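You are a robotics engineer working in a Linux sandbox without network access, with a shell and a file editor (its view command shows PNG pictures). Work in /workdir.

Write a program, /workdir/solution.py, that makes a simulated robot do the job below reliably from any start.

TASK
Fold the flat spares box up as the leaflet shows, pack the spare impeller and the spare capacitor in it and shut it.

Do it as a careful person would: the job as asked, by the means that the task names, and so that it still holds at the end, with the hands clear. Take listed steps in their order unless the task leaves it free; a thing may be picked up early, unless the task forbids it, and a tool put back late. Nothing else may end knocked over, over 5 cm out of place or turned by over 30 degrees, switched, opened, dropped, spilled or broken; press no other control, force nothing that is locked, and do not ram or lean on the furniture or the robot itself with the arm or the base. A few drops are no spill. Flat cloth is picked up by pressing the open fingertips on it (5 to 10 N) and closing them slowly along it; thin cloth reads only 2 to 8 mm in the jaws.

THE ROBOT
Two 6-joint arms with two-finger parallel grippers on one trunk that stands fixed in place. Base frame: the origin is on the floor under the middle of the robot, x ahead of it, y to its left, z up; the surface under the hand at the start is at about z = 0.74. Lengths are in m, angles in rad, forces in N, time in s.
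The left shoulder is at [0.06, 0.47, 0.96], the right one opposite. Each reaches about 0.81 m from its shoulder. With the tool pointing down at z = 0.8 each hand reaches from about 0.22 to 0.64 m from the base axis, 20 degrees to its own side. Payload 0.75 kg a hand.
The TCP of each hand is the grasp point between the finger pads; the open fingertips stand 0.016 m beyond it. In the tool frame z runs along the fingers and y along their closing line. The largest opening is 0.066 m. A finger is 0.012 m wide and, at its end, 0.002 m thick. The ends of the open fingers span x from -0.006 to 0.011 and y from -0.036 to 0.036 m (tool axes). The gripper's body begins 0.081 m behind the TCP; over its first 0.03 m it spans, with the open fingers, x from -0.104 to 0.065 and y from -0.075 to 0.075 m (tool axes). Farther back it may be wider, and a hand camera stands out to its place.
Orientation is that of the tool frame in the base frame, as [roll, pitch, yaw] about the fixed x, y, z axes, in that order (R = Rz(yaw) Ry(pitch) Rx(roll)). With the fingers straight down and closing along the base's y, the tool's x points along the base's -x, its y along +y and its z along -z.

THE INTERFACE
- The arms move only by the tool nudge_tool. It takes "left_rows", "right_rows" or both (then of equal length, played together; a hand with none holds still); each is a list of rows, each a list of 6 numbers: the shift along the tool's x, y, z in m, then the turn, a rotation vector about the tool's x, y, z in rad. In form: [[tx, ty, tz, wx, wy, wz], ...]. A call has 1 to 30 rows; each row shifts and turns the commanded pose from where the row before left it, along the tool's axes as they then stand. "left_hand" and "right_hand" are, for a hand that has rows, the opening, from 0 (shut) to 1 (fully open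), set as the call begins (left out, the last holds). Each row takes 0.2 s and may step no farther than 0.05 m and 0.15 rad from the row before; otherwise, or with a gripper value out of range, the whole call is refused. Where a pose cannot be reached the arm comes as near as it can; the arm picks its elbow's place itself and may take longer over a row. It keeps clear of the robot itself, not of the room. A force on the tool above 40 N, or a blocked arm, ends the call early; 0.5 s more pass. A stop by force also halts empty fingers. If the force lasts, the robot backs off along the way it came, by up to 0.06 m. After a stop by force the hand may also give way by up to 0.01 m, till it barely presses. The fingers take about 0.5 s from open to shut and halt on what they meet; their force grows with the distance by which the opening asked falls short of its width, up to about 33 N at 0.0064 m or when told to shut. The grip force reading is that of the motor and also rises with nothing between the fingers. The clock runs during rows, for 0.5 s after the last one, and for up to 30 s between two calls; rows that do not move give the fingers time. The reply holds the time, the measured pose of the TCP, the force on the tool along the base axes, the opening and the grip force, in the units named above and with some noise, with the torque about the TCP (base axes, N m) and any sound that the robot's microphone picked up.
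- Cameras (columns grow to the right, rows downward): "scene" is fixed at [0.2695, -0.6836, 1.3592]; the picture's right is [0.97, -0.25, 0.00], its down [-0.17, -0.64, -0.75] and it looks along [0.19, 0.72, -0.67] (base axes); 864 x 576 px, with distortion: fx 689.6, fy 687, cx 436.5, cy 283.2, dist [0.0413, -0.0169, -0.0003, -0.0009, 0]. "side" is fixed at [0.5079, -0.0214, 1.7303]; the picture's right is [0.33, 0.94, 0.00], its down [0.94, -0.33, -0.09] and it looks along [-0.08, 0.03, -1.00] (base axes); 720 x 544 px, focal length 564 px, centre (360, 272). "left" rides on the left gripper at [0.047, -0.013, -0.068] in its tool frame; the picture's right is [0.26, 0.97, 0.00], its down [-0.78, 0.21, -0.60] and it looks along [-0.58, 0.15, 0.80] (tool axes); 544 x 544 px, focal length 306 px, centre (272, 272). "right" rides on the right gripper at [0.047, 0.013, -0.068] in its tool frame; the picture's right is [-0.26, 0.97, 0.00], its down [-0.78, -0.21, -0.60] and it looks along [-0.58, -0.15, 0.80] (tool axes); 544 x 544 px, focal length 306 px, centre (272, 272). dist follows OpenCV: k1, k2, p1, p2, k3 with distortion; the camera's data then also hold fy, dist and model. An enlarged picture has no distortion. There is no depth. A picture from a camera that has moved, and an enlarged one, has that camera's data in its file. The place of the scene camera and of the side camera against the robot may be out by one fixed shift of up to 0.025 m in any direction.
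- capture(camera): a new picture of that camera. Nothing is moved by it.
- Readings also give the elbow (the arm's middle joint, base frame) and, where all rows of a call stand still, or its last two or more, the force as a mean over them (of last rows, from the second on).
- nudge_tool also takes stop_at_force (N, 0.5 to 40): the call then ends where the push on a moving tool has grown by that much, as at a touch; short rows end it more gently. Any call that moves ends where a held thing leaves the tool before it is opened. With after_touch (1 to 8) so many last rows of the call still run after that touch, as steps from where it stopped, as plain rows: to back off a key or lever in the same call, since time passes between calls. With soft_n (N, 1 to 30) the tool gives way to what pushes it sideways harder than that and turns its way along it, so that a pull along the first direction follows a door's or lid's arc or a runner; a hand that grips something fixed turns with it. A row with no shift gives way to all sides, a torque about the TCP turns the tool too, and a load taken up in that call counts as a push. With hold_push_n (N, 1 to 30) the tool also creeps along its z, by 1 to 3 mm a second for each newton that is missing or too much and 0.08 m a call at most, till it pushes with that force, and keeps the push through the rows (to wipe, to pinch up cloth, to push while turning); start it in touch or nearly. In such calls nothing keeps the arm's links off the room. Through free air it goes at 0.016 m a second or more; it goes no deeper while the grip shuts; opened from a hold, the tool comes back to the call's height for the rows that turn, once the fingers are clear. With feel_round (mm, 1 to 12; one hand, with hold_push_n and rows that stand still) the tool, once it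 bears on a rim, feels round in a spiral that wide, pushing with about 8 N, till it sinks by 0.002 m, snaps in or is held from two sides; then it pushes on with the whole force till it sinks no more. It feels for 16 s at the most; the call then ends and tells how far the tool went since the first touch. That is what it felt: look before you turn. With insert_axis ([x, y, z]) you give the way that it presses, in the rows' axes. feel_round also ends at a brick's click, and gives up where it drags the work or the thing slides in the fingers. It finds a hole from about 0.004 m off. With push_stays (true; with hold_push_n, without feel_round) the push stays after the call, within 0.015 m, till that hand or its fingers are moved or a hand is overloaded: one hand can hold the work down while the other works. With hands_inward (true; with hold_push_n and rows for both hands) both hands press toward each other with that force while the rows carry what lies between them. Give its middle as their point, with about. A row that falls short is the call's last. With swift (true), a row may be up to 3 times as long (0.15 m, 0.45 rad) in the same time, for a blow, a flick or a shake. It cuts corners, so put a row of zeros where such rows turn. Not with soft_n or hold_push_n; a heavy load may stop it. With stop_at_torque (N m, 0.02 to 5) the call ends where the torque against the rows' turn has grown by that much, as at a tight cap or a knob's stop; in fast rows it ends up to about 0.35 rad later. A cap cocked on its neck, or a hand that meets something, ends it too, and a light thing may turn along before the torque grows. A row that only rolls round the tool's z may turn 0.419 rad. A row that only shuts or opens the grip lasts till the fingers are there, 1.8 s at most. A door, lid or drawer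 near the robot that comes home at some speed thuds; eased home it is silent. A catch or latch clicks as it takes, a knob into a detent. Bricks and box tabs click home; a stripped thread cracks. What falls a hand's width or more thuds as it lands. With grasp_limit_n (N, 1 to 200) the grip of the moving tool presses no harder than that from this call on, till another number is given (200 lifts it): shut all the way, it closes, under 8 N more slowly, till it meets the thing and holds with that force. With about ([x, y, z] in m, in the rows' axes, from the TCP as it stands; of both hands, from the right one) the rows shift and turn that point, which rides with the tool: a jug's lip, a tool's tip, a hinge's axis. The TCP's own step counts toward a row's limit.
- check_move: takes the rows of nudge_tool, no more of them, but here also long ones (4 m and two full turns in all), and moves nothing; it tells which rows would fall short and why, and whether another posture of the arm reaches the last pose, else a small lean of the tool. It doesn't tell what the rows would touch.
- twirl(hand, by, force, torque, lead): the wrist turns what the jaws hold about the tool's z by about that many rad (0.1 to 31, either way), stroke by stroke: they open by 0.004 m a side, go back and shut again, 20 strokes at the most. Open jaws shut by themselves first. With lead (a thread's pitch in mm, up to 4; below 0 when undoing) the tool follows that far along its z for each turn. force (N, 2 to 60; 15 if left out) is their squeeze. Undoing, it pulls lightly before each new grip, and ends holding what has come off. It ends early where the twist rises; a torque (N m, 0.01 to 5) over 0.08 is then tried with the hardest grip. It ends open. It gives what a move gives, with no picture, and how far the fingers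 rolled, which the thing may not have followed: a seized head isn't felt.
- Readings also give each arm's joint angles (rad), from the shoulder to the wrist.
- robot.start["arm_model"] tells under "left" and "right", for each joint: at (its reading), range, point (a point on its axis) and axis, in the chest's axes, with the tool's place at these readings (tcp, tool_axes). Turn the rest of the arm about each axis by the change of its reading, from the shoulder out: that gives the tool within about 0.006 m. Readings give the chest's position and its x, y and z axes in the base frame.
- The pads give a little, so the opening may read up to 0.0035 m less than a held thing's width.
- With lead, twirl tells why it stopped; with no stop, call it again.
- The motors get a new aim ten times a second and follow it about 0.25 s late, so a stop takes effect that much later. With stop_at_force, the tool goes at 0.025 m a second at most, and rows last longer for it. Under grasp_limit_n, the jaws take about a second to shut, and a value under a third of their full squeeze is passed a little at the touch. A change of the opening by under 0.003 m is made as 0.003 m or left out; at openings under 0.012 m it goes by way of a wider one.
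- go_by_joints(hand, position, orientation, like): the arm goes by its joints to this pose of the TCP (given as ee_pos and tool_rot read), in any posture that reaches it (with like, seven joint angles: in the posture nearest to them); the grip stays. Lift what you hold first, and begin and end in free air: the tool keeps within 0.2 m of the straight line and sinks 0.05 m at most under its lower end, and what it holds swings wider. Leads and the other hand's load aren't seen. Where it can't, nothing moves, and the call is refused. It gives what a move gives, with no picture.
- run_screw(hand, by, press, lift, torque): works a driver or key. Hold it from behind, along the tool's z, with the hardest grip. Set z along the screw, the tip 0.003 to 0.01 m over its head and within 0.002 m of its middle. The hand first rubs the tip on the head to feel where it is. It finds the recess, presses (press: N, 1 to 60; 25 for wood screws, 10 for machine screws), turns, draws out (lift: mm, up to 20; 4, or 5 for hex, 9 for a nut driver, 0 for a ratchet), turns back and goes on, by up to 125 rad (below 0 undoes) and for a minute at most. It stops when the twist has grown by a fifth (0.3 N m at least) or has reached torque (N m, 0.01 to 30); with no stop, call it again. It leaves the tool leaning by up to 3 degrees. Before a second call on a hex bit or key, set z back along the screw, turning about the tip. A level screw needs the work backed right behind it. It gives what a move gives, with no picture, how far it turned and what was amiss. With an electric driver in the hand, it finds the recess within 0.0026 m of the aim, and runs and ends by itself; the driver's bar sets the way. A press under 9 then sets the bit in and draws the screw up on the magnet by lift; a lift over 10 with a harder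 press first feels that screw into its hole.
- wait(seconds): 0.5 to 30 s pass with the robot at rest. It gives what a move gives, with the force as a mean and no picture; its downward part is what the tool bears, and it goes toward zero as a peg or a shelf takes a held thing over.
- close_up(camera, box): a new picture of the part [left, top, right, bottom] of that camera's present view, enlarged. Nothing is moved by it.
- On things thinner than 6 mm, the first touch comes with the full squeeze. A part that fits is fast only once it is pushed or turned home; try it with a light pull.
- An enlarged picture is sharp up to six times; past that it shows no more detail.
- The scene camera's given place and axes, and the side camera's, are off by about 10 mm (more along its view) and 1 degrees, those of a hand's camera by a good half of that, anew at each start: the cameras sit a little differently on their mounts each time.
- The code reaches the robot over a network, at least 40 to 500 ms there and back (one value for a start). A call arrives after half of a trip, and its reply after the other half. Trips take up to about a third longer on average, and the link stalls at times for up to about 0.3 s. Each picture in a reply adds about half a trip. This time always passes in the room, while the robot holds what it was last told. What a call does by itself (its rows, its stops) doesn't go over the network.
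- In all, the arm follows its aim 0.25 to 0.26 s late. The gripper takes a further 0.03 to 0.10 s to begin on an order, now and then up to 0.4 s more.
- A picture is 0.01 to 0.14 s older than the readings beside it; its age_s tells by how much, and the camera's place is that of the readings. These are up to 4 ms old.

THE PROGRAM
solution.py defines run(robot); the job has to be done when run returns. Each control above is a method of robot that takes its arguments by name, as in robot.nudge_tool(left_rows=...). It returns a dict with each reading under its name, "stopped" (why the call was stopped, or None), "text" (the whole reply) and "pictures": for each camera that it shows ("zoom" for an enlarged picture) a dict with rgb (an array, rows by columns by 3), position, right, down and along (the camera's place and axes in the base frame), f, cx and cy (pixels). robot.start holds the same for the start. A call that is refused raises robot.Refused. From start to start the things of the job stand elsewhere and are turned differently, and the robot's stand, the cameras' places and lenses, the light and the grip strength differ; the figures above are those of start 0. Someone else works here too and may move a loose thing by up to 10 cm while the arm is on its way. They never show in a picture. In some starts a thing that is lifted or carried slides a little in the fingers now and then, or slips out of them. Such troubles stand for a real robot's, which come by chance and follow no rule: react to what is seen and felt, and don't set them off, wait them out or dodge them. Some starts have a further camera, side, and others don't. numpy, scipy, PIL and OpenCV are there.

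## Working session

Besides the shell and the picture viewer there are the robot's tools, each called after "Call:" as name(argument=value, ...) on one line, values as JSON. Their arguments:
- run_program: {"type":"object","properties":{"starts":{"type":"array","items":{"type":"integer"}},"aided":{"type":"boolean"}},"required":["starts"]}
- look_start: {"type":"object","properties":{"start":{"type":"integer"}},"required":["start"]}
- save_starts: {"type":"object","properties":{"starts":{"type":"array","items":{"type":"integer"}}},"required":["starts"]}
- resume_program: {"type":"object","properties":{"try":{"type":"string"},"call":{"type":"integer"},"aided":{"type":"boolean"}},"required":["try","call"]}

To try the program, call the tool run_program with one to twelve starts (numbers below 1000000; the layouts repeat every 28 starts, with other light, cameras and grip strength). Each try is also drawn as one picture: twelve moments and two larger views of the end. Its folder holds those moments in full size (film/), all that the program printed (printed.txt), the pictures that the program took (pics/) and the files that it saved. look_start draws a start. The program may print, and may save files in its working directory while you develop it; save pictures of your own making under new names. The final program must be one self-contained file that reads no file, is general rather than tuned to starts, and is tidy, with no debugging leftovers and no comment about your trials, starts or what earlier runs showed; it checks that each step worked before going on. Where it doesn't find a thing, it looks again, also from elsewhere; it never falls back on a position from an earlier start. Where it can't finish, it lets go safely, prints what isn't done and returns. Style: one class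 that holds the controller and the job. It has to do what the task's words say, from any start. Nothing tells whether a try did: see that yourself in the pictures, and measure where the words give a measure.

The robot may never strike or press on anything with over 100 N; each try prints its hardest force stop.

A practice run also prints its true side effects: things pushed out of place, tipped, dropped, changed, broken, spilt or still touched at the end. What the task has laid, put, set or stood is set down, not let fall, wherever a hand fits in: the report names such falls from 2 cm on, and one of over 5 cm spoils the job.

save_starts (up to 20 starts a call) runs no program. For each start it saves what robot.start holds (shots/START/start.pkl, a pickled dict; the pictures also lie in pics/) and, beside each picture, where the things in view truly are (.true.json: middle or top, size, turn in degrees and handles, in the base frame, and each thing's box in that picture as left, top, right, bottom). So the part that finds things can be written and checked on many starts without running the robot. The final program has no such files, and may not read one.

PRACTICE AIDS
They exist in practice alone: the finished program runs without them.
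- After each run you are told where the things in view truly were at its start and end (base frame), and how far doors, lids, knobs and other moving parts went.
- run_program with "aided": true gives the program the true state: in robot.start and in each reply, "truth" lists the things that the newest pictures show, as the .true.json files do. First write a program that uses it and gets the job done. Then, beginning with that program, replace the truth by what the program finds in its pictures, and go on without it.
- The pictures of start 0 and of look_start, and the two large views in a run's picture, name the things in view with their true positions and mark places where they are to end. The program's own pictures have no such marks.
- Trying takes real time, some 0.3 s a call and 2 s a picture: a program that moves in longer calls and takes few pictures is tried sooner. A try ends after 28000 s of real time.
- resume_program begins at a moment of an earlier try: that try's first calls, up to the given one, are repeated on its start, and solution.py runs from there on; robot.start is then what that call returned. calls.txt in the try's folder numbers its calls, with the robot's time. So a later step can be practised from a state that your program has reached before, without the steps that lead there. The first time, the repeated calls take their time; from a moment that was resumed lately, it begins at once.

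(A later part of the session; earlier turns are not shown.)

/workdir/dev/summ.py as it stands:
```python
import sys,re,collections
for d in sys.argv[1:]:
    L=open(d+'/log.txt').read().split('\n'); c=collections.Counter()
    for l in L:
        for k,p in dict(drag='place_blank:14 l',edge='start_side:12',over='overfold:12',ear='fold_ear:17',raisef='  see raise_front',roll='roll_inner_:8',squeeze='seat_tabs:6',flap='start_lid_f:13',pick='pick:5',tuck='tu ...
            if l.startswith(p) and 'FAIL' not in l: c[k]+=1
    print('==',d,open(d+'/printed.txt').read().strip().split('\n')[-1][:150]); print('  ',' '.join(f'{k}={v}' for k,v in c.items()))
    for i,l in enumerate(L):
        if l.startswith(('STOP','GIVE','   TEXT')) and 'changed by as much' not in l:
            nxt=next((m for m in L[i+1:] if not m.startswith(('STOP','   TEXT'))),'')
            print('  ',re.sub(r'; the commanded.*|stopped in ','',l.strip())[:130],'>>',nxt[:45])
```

Call:
run_program(starts=[1,2,7,12,15,17,19,13], aided=true)

```text
start 1: the program ran to its end; ended at 1123 s after 615 calls; force stops 0; side effects: none; picture: runs/074_start1/film.png
truly, at the start (base frame, m): flat spares box middle [0.464, -0.022, 0.741], turned -12.0 degrees; spare impeller middle [0.411, -0.302, 0.752], turned 77.0 degrees; flat spares box inside top [0.464, -0.021, 0.743], turned -12.0 degrees; spare capacitor middle [0.381, 0.312, 0.752], turned 75.0 degrees; flat spares box left lid wing middle [0.399, 0.195, 0.741], turned to 0.0 degrees (shut 90.0, open 0.0); flat spares box left front ear middle [0.325, -0.097, 0.741], turned to -0.0 degrees (shut 90.0, open 0.0); flat spares box left back ear middle [0.368, 0.101, 0.741], turned to 0.0 degrees (shut 90.0, open 0.0);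 flat spares box wall top middle [0.437, -0.146, 0.741], turned to -0.0 degrees (shut 90.0, open 0.0); flat spares box inner wall middle [0.431, -0.172, 0.741], turned to 0.0 degrees (shut 90.0, open 0.0); flat spares box front wall middle [0.442, -0.12, 0.741], turned to -0.0 degrees (shut 90.0, open 0.0); flat spares box lid middle [0.506, 0.168, 0.741], turned to 0.0 degrees (shut 90.0, open 0.0); flat spares box left side middle [0.347, 0.004, 0.741], turned to 0.0 degrees (shut 90.0, open 0.0); flat spares box back wall middle [0.485, 0.076, 0.741], turned to -0.0 degrees (shut 90.0, open 0.0); flat spares box lid flap middle [0.525, 0.257, 0.741], turned to 0.0 degrees (shut 90.0, open 0.0); flat spares box right front ear middle [0.559, -0.148, 0.741], turned to -0.0 degrees (shut 90.0, open 0.0); flat spares box right lid wing middle [0.614, 0.148, 0.741], turned to 0.0 degrees (shut 90.0, open 0.0)
truly, at the end (base frame, m): flat spares box middle [0.389, -0.086, 0.741], turned -1.0 degrees; spare impeller middle [0.415, -0.084, 0.755], turned 75.0 degrees; flat spares box inside top [0.389, -0.084, 0.743], turned -1.0 degrees; flat spares box wall top middle [0.388, -0.159, 0.789], turned to 86.6 degrees (shut 90.0, open 0.0); flat spares box left front ear middle [0.321, -0.159, 0.765], turned to 89.6 degrees (shut 90.0, open 0.0); flat spares box front wall middle [0.388, -0.163, 0.765], turned to 89.4 degrees (shut 90.0, open 0.0); flat spares box inner wall middle [0.388, -0.156, 0.766], turned to 92.6 degrees (shut 90.0, open 0.0); flat spares box lid flap middle [0.388, -0.151, 0.763], turned to 84.5 degrees (shut 90.0, open 0.0); flat spares box right front ear middle [0.456, -0.16, 0.765], turned to 89.6 degrees (shut 90.0, open 0.0); flat spares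 box lid middle [0.389, -0.079, 0.785], turned to 95.1 degrees (shut 90.0, open 0.0); flat spares box left side middle [0.292, -0.085, 0.765], turned to 89.9 degrees (shut 90.0, open 0.0); flat spares box left lid wing middle [0.299, -0.08, 0.767], turned to 96.8 degrees (shut 90.0, open 0.0); flat spares box right lid wing middle [0.478, -0.082, 0.767], turned to 100.2 degrees (shut 90.0, open 0.0); flat spares box right side middle [0.486, -0.087, 0.765], turned to 89.7 degrees (shut 90.0, open 0.0); flat spares box left back ear middle [0.319, -0.012, 0.765], turned to 89.4 degrees (shut 90.0, open 0.0); flat spares box back wall middle [0.39, -0.008, 0.765], turned to 87.5 degrees (shut 90.0, open 0.0)
truly, parts that move: flat spares box left lid wing turns from 90 (shut) to 0 (open) degrees: 0 at the start, 0 to 164.7 on the way, 96.8 at the end; flat spares box left front ear turns from 90 (shut) to 0 (open) degrees: -0 at the start, -61 to 158.7 on the way, 89.6 at the end; flat spares box left back ear turns from 90 (shut) to 0 (open) degrees: 0 at the start, -61 to 159.1 on the way, 89.4 at the end; flat spares box wall top turns from 90 (shut) to 0 (open) degrees: -0 at the start, -0 to 98.7 on the way, 86.6 at the end; flat spares box inner wall turns from 90 (shut) to 0 (open) degrees: 0 at the start, 0 to 112.1 on the way, 92.6 at the end; flat spares box front wall turns from 90 (shut) to 0 (open) degrees: -0 at the start, -0 to 90.7 on the way, 89.4 at the end; flat spares box lid turns from 90 (shut) to 0 (open) degrees: 0 at the start, -1.5 to 95.1 on the way, 95.1 at the end; flat spares box left side turns from 90 (shut) to 0 (open) degrees: 0 at the start, -0.9 to 155.3 on the way, 89.9 at the end
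The box is folded, packed and shut.

start 2: the program ran to its end; ended at 973 s after 603 calls; force stops 0; side effects: none; picture: runs/074_start2/film.png
truly, at the start (base frame, m): flat spares box middle [0.444, -0.095, 0.741], turned 13.0 degrees; spare impeller middle [0.573, -0.442, 0.752], turned -121.0 degrees; flat spares box inside top [0.444, -0.093, 0.743], turned 13.0 degrees; spare capacitor middle [0.424, 0.295, 0.752], turned 20.0 degrees; flat spares box inner wall middle [0.48, -0.245, 0.741], turned to 0.0 degrees (shut 90.0, open 0.0); flat spares box wall top middle [0.474, -0.219, 0.741], turned to -0.0 degrees (shut 90.0, open 0.0); flat spares box front wall middle [0.467, -0.193, 0.741], turned to -0.0 degrees (shut 90.0, open 0.0); flat spares box left front ear middle [0.351, -0.222, 0.741], turned to -0.0 degrees (shut 90.0, open 0.0); flat spares box left lid wing middle [0.292, 0.073, 0.741], turned to 0.0 degrees (shut 90.0, open 0.0); flat spares box right front ear middle [0.585, -0.167, 0.741], turned to -0.0 degrees (shut 90.0, open 0.0); flat spares box left back ear middle [0.305, -0.026, 0.741], turned to 0.0 degrees (shut 90.0, open 0.0); flat spares box lid middle [0.4, 0.095, 0.741], turned to 0.0 degrees (shut 90.0, open 0.0); flat spares box lid flap middle [0.379, 0.183, 0.741], turned to 0.0 degrees (shut 90.0, open 0.0); flat spares box back wall middle [0.421, 0.002, 0.741], turned to -0.0 degrees (shut 90.0, open 0.0); flat spares box left side middle [0.327, -0.123, 0.741], turned to 0.0 degrees (shut 90.0, open 0.0); box leaflet middle [0.745, -0.125, 0.873], turned -101.0 degrees
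truly, at the end (base frame, m): flat spares box middle [0.388, -0.086, 0.741], turned 0.0 degrees; spare impeller middle [0.412, -0.088, 0.755], turned 2.0 degrees; flat spares box inside top [0.388, -0.084, 0.743], turned 0.0 degrees; spare capacitor middle [0.328, -0.089, 0.755], turned 179.0 degrees; flat spares box wall top middle [0.387, -0.159, 0.789], turned to 88.3 degrees (shut 90.0, open 0.0); flat spares box left front ear middle [0.32, -0.159, 0.765], turned to 89.6 degrees (shut 90.0, open 0.0); flat spares box front wall middle [0.387, -0.163, 0.765], turned to 89.4 degrees (shut 90.0, open 0.0); flat spares box inner wall middle [0.387, -0.156, 0.766], turned to 91.5 degrees (shut 90.0, open 0.0); flat spares box lid flap middle [0.387, -0.151, 0.765], turned to 84.8 degrees (shut 90.0, open 0.0); flat spares box right front ear middle [0.455, -0.16, 0.765], turned to 89.6 degrees (shut 90.0, open 0.0); flat spares box lid middle [0.388, -0.079, 0.786], turned to 94.2 degrees (shut 90.0, open 0.0); flat spares box left side middle [0.291, -0.085, 0.765], turned to 89.8 degrees (shut 90.0, open 0.0); flat spares box left lid wing middle [0.299, -0.081, 0.769], turned to 98.2 degrees (shut 90.0, open 0.0); flat spares box right lid wing middle [0.477, -0.082, 0.769], turned to 100.6 degrees (shut 90.0, open 0.0); flat spares box right side middle [0.485, -0.087, 0.765], turned to 89.5 degrees (shut 90.0, open 0.0); flat spares box left back ear middle [0.318, -0.012, 0.765], turned to 89.4 degrees (shut 90.0, open 0.0)
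truly, parts that move: flat spares box inner wall turns from 90 (shut) to 0 (open) degrees: 0 at the start, 0 to 109.7 on the way, 91.5 at the end; flat spares box wall top turns from 90 (shut) to 0 (open) degrees: -0 at the start, -0 to 98.6 on the way, 88.3 at the end; flat spares box front wall turns from 90 (shut) to 0 (open) degrees: -0 at the start, -0.1 to 90.7 on the way, 89.4 at the end; flat spares box left front ear turns from 90 (shut) to 0 (open) degrees: -0 at the start, -65.8 to 159.3 on the way, 89.6 at the end; flat spares box left lid wing turns from 90 (shut) to 0 (open) degrees: 0 at the start, 0 to 167.5 on the way, 98.2 at the end; flat spares box right front ear turns from 90 (shut) to 0 (open) degrees: -0 at the start, -72.7 to 157.2 on the way, 89.6 at the end; flat spares box left back ear turns from 90 (shut) to 0 (open) degrees: 0 at the start, -65.8 to 157.9 on the way, 89.4 at the end; flat spares box lid turns from 90 (shut) to 0 (open) degrees: 0 at the start, -1.5 to 94.2 on the way, 94.2 at the end
The box is folded, packed and shut.

start 7: the program ran to its end; ended at 1257 s after 696 calls; force stops 4, the hardest at 41 N; side effects: none; picture: runs/074_start7/film.png
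truly, at the start (base frame, m): flat spares box middle [0.376, -0.051, 0.741], turned 12.0 degrees; spare impeller middle [0.489, -0.36, 0.752], turned 1.0 degrees; flat spares box inside top [0.376, -0.05, 0.743], turned 12.0 degrees; spare capacitor middle [0.451, 0.333, 0.752], turned -134.0 degrees; flat spares box inner wall middle [0.407, -0.202, 0.741], turned to 0.0 degrees (shut 90.0, open 0.0); flat spares box wall top middle [0.402, -0.176, 0.741], turned to -0.0 degrees (shut 90.0, open 0.0); flat spares box front wall middle [0.397, -0.15, 0.741], turned to -0.0 degrees (shut 90.0, open 0.0); flat spares box left front ear middle [0.279, -0.176, 0.741], turned to -0.0 degrees (shut 90.0, open 0.0); flat spares box lid middle [0.336, 0.14, 0.741], turned to 0.0 degrees (shut 90.0, open 0.0); flat spares box right front ear middle [0.514, -0.127, 0.741], turned to -0.0 degrees (shut 90.0, open 0.0); flat spares box back wall middle [0.356, 0.047, 0.741], turned to -0.0 degrees (shut 90.0, open 0.0); flat spares box lid flap middle [0.318, 0.228, 0.741], turned to 0.0 degrees (shut 90.0, open 0.0); flat spares box left lid wing middle [0.228, 0.12, 0.741], turned to 0.0 degrees (shut 90.0, open 0.0); flat spares box right lid wing middle [0.443, 0.165, 0.741], turned to 0.0 degrees (shut 90.0, open 0.0); flat spares box left side middle [0.258, -0.076, 0.741], turned to 0.0 degrees (shut 90.0, open 0.0); flat spares box left back ear middle [0.238, 0.022, 0.741], turned to 0.0 degrees (shut 90.0, open 0.0)
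truly, at the end (base frame, m): flat spares box middle [0.398, -0.135, 0.741], turned 0.0 degrees; spare impeller middle [0.423, -0.128, 0.755], turned -2.0 degrees; flat spares box inside top [0.398, -0.133, 0.743], turned 0.0 degrees; spare capacitor middle [0.337, -0.127, 0.755], turned 0.0 degrees; flat spares box wall top middle [0.399, -0.209, 0.789], turned to 85.7 degrees (shut 90.0, open 0.0); flat spares box front wall middle [0.399, -0.212, 0.765], turned to 89.4 degrees (shut 90.0, open 0.0); flat spares box inner wall middle [0.398, -0.205, 0.766], turned to 93.4 degrees (shut 90.0, open 0.0); flat spares box lid flap middle [0.398, -0.068, 0.933], turned to 20.3 degrees (shut 90.0, open 0.0); flat spares box left side middle [0.301, -0.135, 0.765], turned to 89.4 degrees (shut 90.0, open 0.0); flat spares box left lid wing middle [0.307, -0.062, 0.847], turned to 92.5 degrees (shut 90.0, open 0.0); flat spares box lid middle [0.398, -0.043, 0.847], turned to 52.6 degrees (shut 90.0, open 0.0); flat spares box right side middle [0.494, -0.135, 0.765], turned to 91.6 degrees (shut 90.0, open 0.0); flat spares box right lid wing middle [0.486, -0.06, 0.847], turned to 101.3 degrees (shut 90.0, open 0.0); flat spares box back wall middle [0.398, -0.043, 0.76], turned to 49.6 degrees (shut 90.0, open 0.0)
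truly, parts that move: flat spares box inner wall turns from 90 (shut) to 0 (open) degrees: 0 at the start, 0 to 110 on the way, 93.4 at the end; flat spares box wall top turns from 90 (shut) to 0 (open) degrees: -0 at the start, -0 to 98.8 on the way, 85.7 at the end; flat spares box front wall turns from 90 (shut) to 0 (open) degrees: -0 at the start, -0.1 to 90.8 on the way, 89.4 at the end; flat spares box left front ear turns from 90 (shut) to 0 (open) degrees: -0 at the start, -55 to 159 on the way, 89.6 at the end; flat spares box lid turns from 90 (shut) to 0 (open) degrees: 0 at the start, -0.9 to 90.6 on the way, 52.6 at the end; flat spares box right front ear turns from 90 (shut) to 0 (open) degrees: -0 at the start, -68.1 to 159 on the way, 89.6 at the end; flat spares box back wall turns from 90 (shut) to 0 (open) degrees: -0 at the start, -2.1 to 90.5 on the way, 49.6 at the end; flat spares box lid flap turns from 90 (shut) to 0 (open) degrees: 0 at the start, 0 to 97.8 on the way, 20.3 at the end
Stopped: the lid would not stay shut. Not done: shutting the lid.

start 12: the program ran to its end; ended at 1105 s after 621 calls; force stops 0; side effects: none; picture: runs/074_start12/film.png
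truly, at the start (base frame, m): flat spares box middle [0.423, 0.078, 0.741], turned 3.0 degrees; spare impeller middle [0.4, -0.296, 0.752], turned -11.0 degrees; flat spares box inside top [0.423, 0.08, 0.743], turned 3.0 degrees; spare capacitor middle [0.664, 0.337, 0.752], turned 168.0 degrees; flat spares box left front ear middle [0.308, -0.03, 0.741], turned to -0.0 degrees (shut 90.0, open 0.0); flat spares box left side middle [0.303, 0.072, 0.741], turned to 0.0 degrees (shut 90.0, open 0.0); flat spares box wall top middle [0.429, -0.049, 0.741], turned to -0.0 degrees (shut 90.0, open 0.0); flat spares box inner wall middle [0.431, -0.075, 0.741], turned to 0.0 degrees (shut 90.0, open 0.0); flat spares box front wall middle [0.428, -0.022, 0.741], turned to -0.0 degrees (shut 90.0, open 0.0); flat spares box left back ear middle [0.298, 0.171, 0.741], turned to 0.0 degrees (shut 90.0, open 0.0); flat spares box right front ear middle [0.548, -0.018, 0.741], turned to -0.0 degrees (shut 90.0, open 0.0); flat spares box back wall middle [0.418, 0.178, 0.741], turned to -0.0 degrees (shut 90.0, open 0.0); flat spares box right side middle [0.543, 0.084, 0.741], turned to 0.0 degrees (shut 90.0, open 0.0)
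truly, at the end (base frame, m): flat spares box middle [0.392, -0.089, 0.741], turned 0.0 degrees; spare impeller middle [0.419, -0.089, 0.755], turned -15.0 degrees; flat spares box inside top [0.392, -0.087, 0.743], turned 0.0 degrees; spare capacitor middle [0.336, -0.09, 0.755], turned -180.0 degrees; flat spares box wall top middle [0.392, -0.162, 0.789], turned to 86.7 degrees (shut 90.0, open 0.0); flat spares box left front ear middle [0.324, -0.162, 0.765], turned to 89.6 degrees (shut 90.0, open 0.0); flat spares box front wall middle [0.392, -0.166, 0.765], turned to 89.4 degrees (shut 90.0, open 0.0); flat spares box inner wall middle [0.392, -0.159, 0.766], turned to 92.5 degrees (shut 90.0, open 0.0); flat spares box lid flap middle [0.392, -0.154, 0.767], turned to 86.1 degrees (shut 90.0, open 0.0); flat spares box lid middle [0.392, -0.082, 0.787], turned to 93.6 degrees (shut 90.0, open 0.0); flat spares box left side middle [0.295, -0.088, 0.765], turned to 89.6 degrees (shut 90.0, open 0.0); flat spares box left lid wing middle [0.302, -0.084, 0.769], turned to 96.4 degrees (shut 90.0, open 0.0); flat spares box right lid wing middle [0.481, -0.085, 0.77], turned to 100.8 degrees (shut 90.0, open 0.0); flat spares box right side middle [0.489, -0.09, 0.765], turned to 89.4 degrees (shut 90.0, open 0.0); flat spares box left back ear middle [0.322, -0.015, 0.765], turned to 89.5 degrees (shut 90.0, open 0.0); flat spares box back wall middle [0.393, -0.011, 0.765], turned to 87.4 degrees (shut 90.0, open 0.0)
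truly, parts that move: flat spares box left front ear turns from 90 (shut) to 0 (open) degrees: -0 at the start, -61.2 to 157.8 on the way, 89.6 at the end; flat spares box left side turns from 90 (shut) to 0 (open) degrees: 0 at the start, -0.9 to 155.3 on the way, 89.6 at the end; flat spares box wall top turns from 90 (shut) to 0 (open) degrees: -0 at the start, -0 to 98.6 on the way, 86.7 at the end; flat spares box inner wall turns from 90 (shut) to 0 (open) degrees: 0 at the start, 0 to 109.1 on the way, 92.5 at the end; flat spares box front wall turns from 90 (shut) to 0 (open) degrees: -0 at the start, -0 to 90.7 on the way, 89.4 at the end; flat spares box left back ear turns from 90 (shut) to 0 (open) degrees: 0 at the start, -61.2 to 160.9 on the way, 89.5 at the end; flat spares box right front ear turns from 90 (shut) to 0 (open) degrees: -0 at the start, -70.8 to 157.1 on the way, 89.6 at the end; flat spares box back wall turns from 90 (shut) to 0 (open) degrees: -0 at the start, -1 to 90.5 on the way, 87.4 at the end
The box is folded, packed and shut.

start 15: the program ran to its end; ended at 1094 s after 598 calls; force stops 0; side effects: none; picture: runs/074_start15/film.png
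truly, at the start (base frame, m): flat spares box middle [0.385, -0.11, 0.741], turned 168.0 degrees; spare impeller middle [0.486, -0.492, 0.752], turned 178.0 degrees; flat spares box inside top [0.384, -0.112, 0.743], turned 168.0 degrees; spare capacitor middle [0.587, 0.236, 0.752], turned 134.0 degrees; flat spares box lid middle [0.344, -0.301, 0.741], turned to -0.0 degrees (shut 90.0, open 0.0); flat spares box lid flap middle [0.325, -0.39, 0.741], turned to 0.0 degrees (shut 90.0, open 0.0); flat spares box left lid wing middle [0.451, -0.327, 0.741], turned to 0.0 degrees (shut 90.0, open 0.0); flat spares box back wall middle [0.364, -0.208, 0.741], turned to -0.0 degrees (shut 90.0, open 0.0); flat spares box right lid wing middle [0.236, -0.281, 0.741], turned to 0.0 degrees (shut 90.0, open 0.0); flat spares box right front ear middle [0.288, 0.015, 0.741], turned to -0.0 degrees (shut 90.0, open 0.0); flat spares box left back ear middle [0.481, -0.232, 0.741], turned to 0.0 degrees (shut 90.0, open 0.0); flat spares box wall top middle [0.411, 0.014, 0.741], turned to -0.0 degrees (shut 90.0, open 0.0); flat spares box right back ear middle [0.247, -0.183, 0.741], turned to 0.0 degrees (shut 90.0, open 0.0); flat spares box inner wall middle [0.416, 0.04, 0.741], turned to 0.0 degrees (shut 90.0, open 0.0); flat spares box front wall middle [0.405, -0.012, 0.741], turned to -0.0 degrees (shut 90.0, open 0.0); flat spares box right side middle [0.267, -0.085, 0.741], turned to -0.0 degrees (shut 90.0, open 0.0)
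truly, at the end (base frame, m): flat spares box middle [0.392, 0.089, 0.741], turned -180.0 degrees; spare impeller middle [0.363, 0.085, 0.755], turned 176.0 degrees; flat spares box inside top [0.392, 0.087, 0.743], turned -180.0 degrees; spare capacitor middle [0.453, 0.091, 0.755], turned 0.0 degrees; flat spares box wall top middle [0.391, 0.163, 0.789], turned to 86.8 degrees (shut 90.0, open 0.0); flat spares box right front ear middle [0.324, 0.162, 0.765], turned to 89.6 degrees (shut 90.0, open 0.0); flat spares box front wall middle [0.391, 0.166, 0.765], turned to 89.4 degrees (shut 90.0, open 0.0); flat spares box inner wall middle [0.391, 0.159, 0.766], turned to 92.3 degrees (shut 90.0, open 0.0); flat spares box lid flap middle [0.392, 0.154, 0.763], turned to 84.7 degrees (shut 90.0, open 0.0); flat spares box left front ear middle [0.459, 0.163, 0.765], turned to 89.6 degrees (shut 90.0, open 0.0); flat spares box lid middle [0.392, 0.082, 0.785], turned to 95.0 degrees (shut 90.0, open 0.0); flat spares box right side middle [0.295, 0.088, 0.765], turned to 89.7 degrees (shut 90.0, open 0.0); flat spares box right lid wing middle [0.302, 0.084, 0.767], turned to 95.4 degrees (shut 90.0, open 0.0); flat spares box left lid wing middle [0.481, 0.085, 0.768], turned to 100.3 degrees (shut 90.0, open 0.0); flat spares box left side middle [0.489, 0.09, 0.765], turned to 89.7 degrees (shut 90.0, open 0.0); flat spares box right back ear middle [0.322, 0.015, 0.765], turned to 89.4 degrees (shut 90.0, open 0.0)
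truly, parts that move: flat spares box lid turns from 90 (shut) to 0 (open) degrees: -0 at the start, -1 to 95 on the way, 95 at the end; flat spares box lid flap turns from 90 (shut) to 0 (open) degrees: 0 at the start, 0 to 115.7 on the way, 84.7 at the end; flat spares box left lid wing turns from 90 (shut) to 0 (open) degrees: 0 at the start, 0 to 172 on the way, 100.3 at the end; flat spares box back wall turns from 90 (shut) to 0 (open) degrees: -0 at the start, -1 to 90.5 on the way, 87.5 at the end; flat spares box right lid wing turns from 90 (shut) to 0 (open) degrees: 0 at the start, 0 to 164 on the way, 95.4 at the end; flat spares box right front ear turns from 90 (shut) to 0 (open) degrees: -0 at the start, -58.1 to 159.2 on the way, 89.6 at the end; flat spares box left back ear turns from 90 (shut) to 0 (open) degrees: 0 at the start, -67.3 to 155.2 on the way, 89.4 at the end; flat spares box wall top turns from 90 (shut) to 0 (open) degrees: -0 at the start, -0 to 98.8 on the way, 86.8 at the end
The box is folded, packed and shut.

start 17: the program ran to its end; ended at 1032 s after 574 calls; force stops 0; side effects: none; picture: runs/074_start17/film.png
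truly, at the start (base frame, m): flat spares box middle [0.374, 0.154, 0.741], turned 151.0 degrees; spare impeller middle [0.396, -0.276, 0.752], turned 127.0 degrees; flat spares box inside top [0.373, 0.153, 0.743], turned 151.0 degrees; spare capacitor middle [0.564, 0.296, 0.752], turned -162.0 degrees; flat spares box left lid wing middle [0.375, -0.073, 0.741], turned to 0.0 degrees (shut 90.0, open 0.0); flat spares box lid middle [0.28, -0.017, 0.741], turned to -0.0 degrees (shut 90.0, open 0.0); flat spares box left back ear middle [0.431, 0.009, 0.741], turned to 0.0 degrees (shut 90.0, open 0.0); flat spares box back wall middle [0.326, 0.066, 0.741], turned to -0.0 degrees (shut 90.0, open 0.0); flat spares box lid flap middle [0.236, -0.096, 0.741], turned to 0.0 degrees (shut 90.0, open 0.0); flat spares box right front ear middle [0.319, 0.302, 0.741], turned to -0.0 degrees (shut 90.0, open 0.0); flat spares box right lid wing middle [0.182, 0.034, 0.741], turned to 0.0 degrees (shut 90.0, open 0.0); flat spares box right side middle [0.269, 0.212, 0.741], turned to 0.0 degrees (shut 90.0, open 0.0); flat spares box front wall middle [0.423, 0.242, 0.741], turned to -0.0 degrees (shut 90.0, open 0.0); flat spares box left side middle [0.479, 0.096, 0.741], turned to 0.0 degrees (shut 90.0, open 0.0); flat spares box wall top middle [0.436, 0.265, 0.741], turned to -0.0 degrees (shut 90.0, open 0.0); flat spares box inner wall middle [0.449, 0.288, 0.741], turned to 0.0 degrees (shut 90.0, open 0.0)
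truly, at the end (base frame, m): flat spares box middle [0.394, 0.075, 0.741], turned 179.0 degrees; spare impeller middle [0.364, 0.071, 0.755], turned -50.0 degrees; flat spares box inside top [0.394, 0.073, 0.743], turned 179.0 degrees; flat spares box wall top middle [0.395, 0.149, 0.789], turned to 88.0 degrees (shut 90.0, open 0.0); flat spares box right front ear middle [0.328, 0.149, 0.765], turned to 89.6 degrees (shut 90.0, open 0.0); flat spares box front wall middle [0.395, 0.152, 0.765], turned to 89.4 degrees (shut 90.0, open 0.0); flat spares box inner wall middle [0.395, 0.145, 0.766], turned to 91.9 degrees (shut 90.0, open 0.0); flat spares box lid flap middle [0.395, 0.141, 0.765], turned to 84.5 degrees (shut 90.0, open 0.0); flat spares box left front ear middle [0.462, 0.148, 0.765], turned to 89.6 degrees (shut 90.0, open 0.0); flat spares box lid middle [0.394, 0.068, 0.786], turned to 94.3 degrees (shut 90.0, open 0.0); flat spares box right side middle [0.298, 0.076, 0.765], turned to 89.9 degrees (shut 90.0, open 0.0); flat spares box right lid wing middle [0.304, 0.071, 0.768], turned to 94.7 degrees (shut 90.0, open 0.0); flat spares box left lid wing middle [0.483, 0.07, 0.769], turned to 100.5 degrees (shut 90.0, open 0.0); flat spares box left side middle [0.491, 0.074, 0.765], turned to 89.5 degrees (shut 90.0, open 0.0); flat spares box right back ear middle [0.323, 0.002, 0.765], turned to 89.4 degrees (shut 90.0, open 0.0); flat spares box back wall middle [0.393, -0.002, 0.765], turned to 87.5 degrees (shut 90.0, open 0.0)
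truly, parts that move: flat spares box left lid wing turns from 90 (shut) to 0 (open) degrees: 0 at the start, 0 to 172 on the way, 100.5 at the end; flat spares box lid turns from 90 (shut) to 0 (open) degrees: -0 at the start, -1.5 to 94.3 on the way, 94.3 at the end; flat spares box left back ear turns from 90 (shut) to 0 (open) degrees: 0 at the start, -71.8 to 157.4 on the way, 89.4 at the end; flat spares box back wall turns from 90 (shut) to 0 (open) degrees: -0 at the start, -2.8 to 90.5 on the way, 87.5 at the end; flat spares box lid flap turns from 90 (shut) to 0 (open) degrees: 0 at the start, 0 to 112 on the way, 84.5 at the end; flat spares box right front ear turns from 90 (shut) to 0 (open) degrees: -0 at the start, -66.4 to 159.7 on the way, 89.6 at the end; flat spares box right lid wing turns from 90 (shut) to 0 (open) degrees: 0 at the start, 0 to 162.9 on the way, 94.7 at the end; flat spares box right side turns from 90 (shut) to 0 (open) degrees: 0 at the start, -1 to 157 on the way, 89.9 at the end
The box is folded, packed and shut.

start 19: the program ran to its end; ended at 1095 s after 640 calls; force stops 0; side effects: none; picture: runs/074_start19/film.png
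truly, at the start (base frame, m): flat spares box middle [0.459, 0.047, 0.741], turned 161.0 degrees; spare impeller middle [0.528, -0.331, 0.752], turned -12.0 degrees; flat spares box inside top [0.459, 0.046, 0.743], turned 161.0 degrees; spare capacitor middle [0.326, 0.219, 0.752], turned 106.0 degrees; flat spares box right front ear middle [0.38, 0.184, 0.741], turned to -0.0 degrees (shut 90.0, open 0.0); flat spares box right side middle [0.346, 0.087, 0.741], turned to 0.0 degrees (shut 90.0, open 0.0); flat spares box front wall middle [0.492, 0.142, 0.741], turned to -0.0 degrees (shut 90.0, open 0.0); flat spares box wall top middle [0.501, 0.167, 0.741], turned to -0.0 degrees (shut 90.0, open 0.0); flat spares box inner wall middle [0.51, 0.192, 0.741], turned to 0.0 degrees (shut 90.0, open 0.0); flat spares box right back ear middle [0.313, -0.007, 0.741], turned to 0.0 degrees (shut 90.0, open 0.0); flat spares box right lid wing middle [0.29, -0.103, 0.741], turned to 0.0 degrees (shut 90.0, open 0.0); flat spares box lid middle [0.394, -0.137, 0.741], turned to 0.0 degrees (shut 90.0, open 0.0); flat spares box back wall middle [0.426, -0.047, 0.741], turned to -0.0 degrees (shut 90.0, open 0.0); flat spares box lid flap middle [0.364, -0.222, 0.741], turned to 0.0 degrees (shut 90.0, open 0.0); flat spares box left front ear middle [0.606, 0.104, 0.741], turned to -0.0 degrees (shut 90.0, open 0.0); flat spares box left side middle [0.572, 0.008, 0.741], turned to 0.0 degrees (shut 90.0, open 0.0)
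truly, at the end (base frame, m): flat spares box middle [0.394, 0.083, 0.741], turned -179.0 degrees; spare impeller middle [0.366, 0.081, 0.755], turned -46.0 degrees; flat spares box inside top [0.394, 0.081, 0.743], turned -179.0 degrees; spare capacitor middle [0.451, 0.085, 0.755], turned 2.0 degrees; flat spares box wall top middle [0.393, 0.157, 0.789], turned to 90.0 degrees (shut 90.0, open 0.0); flat spares box right front ear middle [0.325, 0.155, 0.765], turned to 89.6 degrees (shut 90.0, open 0.0); flat spares box front wall middle [0.393, 0.16, 0.765], turned to 89.4 degrees (shut 90.0, open 0.0); flat spares box inner wall middle [0.393, 0.153, 0.765], turned to 90.5 degrees (shut 90.0, open 0.0); flat spares box lid flap middle [0.393, 0.149, 0.766], turned to 84.4 degrees (shut 90.0, open 0.0); flat spares box left front ear middle [0.46, 0.158, 0.765], turned to 89.6 degrees (shut 90.0, open 0.0); flat spares box lid middle [0.394, 0.076, 0.787], turned to 93.8 degrees (shut 90.0, open 0.0); flat spares box right side middle [0.297, 0.081, 0.765], turned to 89.6 degrees (shut 90.0, open 0.0); flat spares box right lid wing middle [0.304, 0.077, 0.769], turned to 95.4 degrees (shut 90.0, open 0.0); flat spares box left lid wing middle [0.483, 0.08, 0.769], turned to 99.7 degrees (shut 90.0, open 0.0); flat spares box left side middle [0.491, 0.085, 0.765], turned to 89.4 degrees (shut 90.0, open 0.0); flat spares box right back ear middle [0.325, 0.008, 0.765], turned to 89.4 degrees (shut 90.0, open 0.0)
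truly, parts that move: flat spares box right front ear turns from 90 (shut) to 0 (open) degrees: -0 at the start, -70.5 to 160.1 on the way, 89.6 at the end; flat spares box right side turns from 90 (shut) to 0 (open) degrees: 0 at the start, -1.2 to 158.3 on the way, 89.6 at the end; flat spares box front wall turns from 90 (shut) to 0 (open) degrees: -0 at the start, -0.1 to 90.6 on the way, 89.4 at the end; flat spares box wall top turns from 90 (shut) to 0 (open) degrees: -0 at the start, -0 to 98.7 on the way, 90 at the end; flat spares box inner wall turns from 90 (shut) to 0 (open) degrees: 0 at the start, 0 to 109.5 on the way, 90.5 at the end; flat spares box right back ear turns from 90 (shut) to 0 (open) degrees: 0 at the start, -70.5 to 159.7 on the way, 89.4 at the end; flat spares box right lid wing turns from 90 (shut) to 0 (open) degrees: 0 at the start, 0 to 162.5 on the way, 95.4 at the end; flat spares box lid turns from 90 (shut) to 0 (open) degrees: 0 at the start, -1.7 to 93.8 on the way, 93.8 at the end
The box is folded, packed and shut.

start 13: the program ran to its end; ended at 1013 s after 609 calls; force stops 0; side effects: none; picture: runs/074_start13/film.png
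truly, at the start (base frame, m): flat spares box middle [0.474, -0.15, 0.741], turned 3.0 degrees; spare impeller middle [0.522, -0.433, 0.752], turned 25.0 degrees; flat spares box inside top [0.473, -0.149, 0.743], turned 3.0 degrees; spare capacitor middle [0.535, 0.262, 0.752], turned 174.0 degrees; flat spares box left lid wing middle [0.355, 0.043, 0.741], turned to 0.0 degrees (shut 90.0, open 0.0); flat spares box lid middle [0.465, 0.045, 0.741], turned to 0.0 degrees (shut 90.0, open 0.0); flat spares box lid flap middle [0.461, 0.135, 0.741], turned to 0.0 degrees (shut 90.0, open 0.0); flat spares box left back ear middle [0.349, -0.056, 0.741], turned to 0.0 degrees (shut 90.0, open 0.0); flat spares box back wall middle [0.469, -0.05, 0.741], turned to -0.0 degrees (shut 90.0, open 0.0); flat spares box left front ear middle [0.358, -0.258, 0.741], turned to -0.0 degrees (shut 90.0, open 0.0); flat spares box wall top middle [0.479, -0.278, 0.741], turned to -0.0 degrees (shut 90.0, open 0.0); flat spares box inner wall middle [0.48, -0.304, 0.741], turned to 0.0 degrees (shut 90.0, open 0.0); flat spares box front wall middle [0.478, -0.251, 0.741], turned to -0.0 degrees (shut 90.0, open 0.0); flat spares box right lid wing middle [0.575, 0.052, 0.741], turned to 0.0 degrees (shut 90.0, open 0.0); flat spares box left side middle [0.353, -0.156, 0.741], turned to 0.0 degrees (shut 90.0, open 0.0); flat spares box right back ear middle [0.589, -0.046, 0.741], turned to 0.0 degrees (shut 90.0, open 0.0)
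truly, at the end (base frame, m): flat spares box middle [0.394, -0.087, 0.741], turned -1.0 degrees; spare impeller middle [0.425, -0.089, 0.755], turned 23.0 degrees; flat spares box inside top [0.394, -0.085, 0.743], turned -1.0 degrees; spare capacitor middle [0.333, -0.09, 0.755], turned 180.0 degrees; flat spares box wall top middle [0.393, -0.161, 0.789], turned to 87.7 degrees (shut 90.0, open 0.0); flat spares box front wall middle [0.393, -0.164, 0.765], turned to 89.4 degrees (shut 90.0, open 0.0); flat spares box inner wall middle [0.393, -0.157, 0.766], turned to 92.5 degrees (shut 90.0, open 0.0); flat spares box lid flap middle [0.393, -0.153, 0.765], turned to 84.5 degrees (shut 90.0, open 0.0); flat spares box lid middle [0.394, -0.08, 0.787], turned to 94.1 degrees (shut 90.0, open 0.0); flat spares box left side middle [0.298, -0.086, 0.765], turned to 89.7 degrees (shut 90.0, open 0.0); flat spares box left lid wing middle [0.304, -0.082, 0.769], turned to 96.6 degrees (shut 90.0, open 0.0); flat spares box right lid wing middle [0.483, -0.084, 0.769], turned to 98.9 degrees (shut 90.0, open 0.0); flat spares box right side middle [0.491, -0.088, 0.765], turned to 89.5 degrees (shut 90.0, open 0.0); flat spares box left back ear middle [0.325, -0.013, 0.765], turned to 89.4 degrees (shut 90.0, open 0.0); flat spares box back wall middle [0.395, -0.01, 0.765], turned to 87.5 degrees (shut 90.0, open 0.0); flat spares box right back ear middle [0.465, -0.014, 0.765], turned to 89.4 degrees (shut 90.0, open 0.0)
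truly, parts that move: flat spares box left lid wing turns from 90 (shut) to 0 (open) degrees: 0 at the start, 0 to 164.7 on the way, 96.6 at the end; flat spares box lid turns from 90 (shut) to 0 (open) degrees: 0 at the start, -1.4 to 94.1 on the way, 94.1 at the end; flat spares box lid flap turns from 90 (shut) to 0 (open) degrees: 0 at the start, 0 to 116.6 on the way, 84.5 at the end; flat spares box left back ear turns from 90 (shut) to 0 (open) degrees: 0 at the start, -61.6 to 159.6 on the way, 89.4 at the end; flat spares box back wall turns from 90 (shut) to 0 (open) degrees: -0 at the start, -1.5 to 90.5 on the way, 87.5 at the end; flat spares box left front ear turns from 90 (shut) to 0 (open) degrees: -0 at the start, -61.6 to 160.7 on the way, 89.6 at the end; flat spares box wall top turns from 90 (shut) to 0 (open) degrees: -0 at the start, -0 to 98.6 on the way, 87.7 at the end; flat spares box inner wall turns from 90 (shut) to 0 (open) degrees: 0 at the start, 0 to 109.5 on the way, 92.5 at the end
The box is folded, packed and shut.
```

```bash
cd /workdir; python dev/summ.py $(ls -d runs/* | tail -8)
```

```text
== runs/074_start1 The box is folded, packed and shut.
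   pick=4 drag=4 edge=2 raisef=2 squeeze=1 flap=3 slide=2 tuck=1
   STOP row 3 (left hand): the held thing left the tool >> carry:3 l -116,97,4 e-1,1,-3 F1,0,2 g0.0/16 |
   TEXT ['heard: click, click'] >> seat_tabs:15 r -1,-72,15 e-1,1,4 F-6,-6,24 g8
   TEXT ['right hand out of reach, approached as far as the arm can: row 1 (row 1: joint 2 at its end (1 is at the shoulder); short b >> press:6 r 28,201,5 e0,0,0 F-4,-5,11 g66.1/0 |
== runs/074_start12 The box is folded, packed and shut.
   pick=4 drag=1 edge=2 raisef=2 squeeze=1 flap=3 slide=2 tuck=1
   TEXT ['heard: click, click'] >> press_tabs_:5 r -1,-73,51 e-1,0,1 F0,-1,12 g6
== runs/074_start13 The box is folded, packed and shut.
   pick=4 drag=2 edge=2 squeeze=6 flap=3 slide=2 tuck=1
   TEXT ['heard: click, click'] >> press_tabs_:5 r -2,-76,50 e-2,-3,0 F-4,-5,7 g
   STOP row 1 (right hand): the held thing left the tool >> tuck_lid_in:17 r -2,-46,47 e-2,1,-3 F-3,0,12 
== runs/074_start15 The box is folded, packed and shut.
   pick=3 drag=1 edge=2 raisef=2 squeeze=5 flap=3 slide=2 tuck=1
   TEXT ['heard: click, click'] >> seat_tabs:14 l 1,-76,14 e0,0,3 F-5,-5,20 g8.7
== runs/074_start17 The box is folded, packed and shut.
   pick=4 drag=2 edge=2 raisef=2 squeeze=2 flap=3 slide=2 tuck=1
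   TEXT ['heard: click, click'] >> seat_tabs:14 l 2,-75,15 e0,0,4 F-7,-7,22 g8.6
   STOP row 6 (left hand): the held thing left the tool >> tuck_lid_in:16 l -2,-41,71 e-2,-1,-2 F-7,-8,0
== runs/074_start19 The box is folded, packed and shut.
   pick=6 drag=2 edge=2 raisef=2 squeeze=3 flap=3 slide=2 tuck=1
   TEXT ['heard: click, click'] >> seat_tabs:14 l 1,-76,18 e0,-1,4 F2,2,22 g8.7/
   TEXT ["left hand out of reach, approached as far as the arm can: row 1 (row 1: the arm can't take that pose from this posture; sho >> seat_tabs:15 l 1,-76,18 e0,0,0 F-1,-1,9 g8.3/
   STOP row 7 (right hand): the held thing left the tool >> convey:7 r -400,143,26 e0,-1,-1 F0,0,3 g0.0/2
   STOP row 5 (left hand): the held thing left the tool >> tuck_lid_in:16 l 0,-41,70 e0,-1,0 F-7,-8,0 g2
== runs/074_start2 The box is folded, packed and shut.
   pick=3 drag=2 edge=2 raisef=1 squeeze=1 flap=4 slide=2 tuck=1
   TEXT ['heard: click, click'] >> press_tabs_:5 r -1,-72,51 e-1,1,1 F2,2,11 g66
   TEXT ['right hand out of reach, approached as far as the arm can: row 2 (row 2: joint 2 at its end (1 is at the shoulder); short b >> hold_lid:5 r 26,195,17 e-2,-3,-7 F4,4,1 g66.0
== runs/074_start7 Stopped: the lid would not stay shut. Not done: shutting the lid.
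   pick=3 drag=1 edge=2 raisef=2 squeeze=1 flap=3 slide=4 tuck=4
   TEXT ['heard: click, click'] >> press_tabs_:5 r 0,-75,51 e0,-1,1 F0,-1,10 g66
   STOP row 13 (right hand): the force on the tool passed its limit at 40 N (the readings are from after the stop) >> tuck_lid_in:14 r 9,-61,77 e0,0,0 F-1,0,4 g26.
   STOP row 12 (left hand): the force on the tool passed its limit at 40 N (the readings are from after the stop) >> tuck_lid_in:4 l 6,35,131 e-1,1,-2 F-2,3,3 g65
   STOP row 13 (left hand): the force on the tool passed its limit at 40 N (the readings are from after the stop) >> tuck_lid_in:4 l 7,35,131 e0,1,-2 F-3,4,4 g65.
   STOP row 13 (left hand): the force on the tool passed its limit at 41 N (the readings are from after the stop) >> tuck_lid_in:4 l 11,33,129 e0,2,-3 F-4,5,4 g65
   GIVE UP RuntimeError('the lid would not stay shut') >> let_go:2 l -9,316,127 e-1,1,-2 F-1,1,-2 g65.8
```

```bash
cd /workdir; ls; ls new; wc -l new/f*.py; ls runs | tail -20
```

```text
dev
new
pics
runs
shots
solution.py
start0
tmp
dry.py
dv0.py
dv1.py
f0_geometry.py
f1_motion.py
f2_sight.py
f3_hands.py
f4_tray.py
f5_lid.py
f6_spares.py
f7_job.py
f9_run.py
mk.sh
x1.py
x2.py
x3.py
x4.py
x5.py
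x6.py
x7.py
xall.py
  261 new/f0_geometry.py
  174 new/f1_motion.py
  310 new/f2_sight.py
   54 new/f3_hands.py
  260 new/f4_tray.py
  197 new/f5_lid.py
  241 new/f6_spares.py
   28 new/f7_job.py
    4 new/f9_run.py
 1529 total
065_start5
066_start5
067_start5
068_start5
069_start5
070_start5
071_start5
072_start0
072_start4
072_start6
072_start9
073_start9
074_start1
074_start12
074_start13
074_start15
074_start17
074_start19
074_start2
074_start7
```

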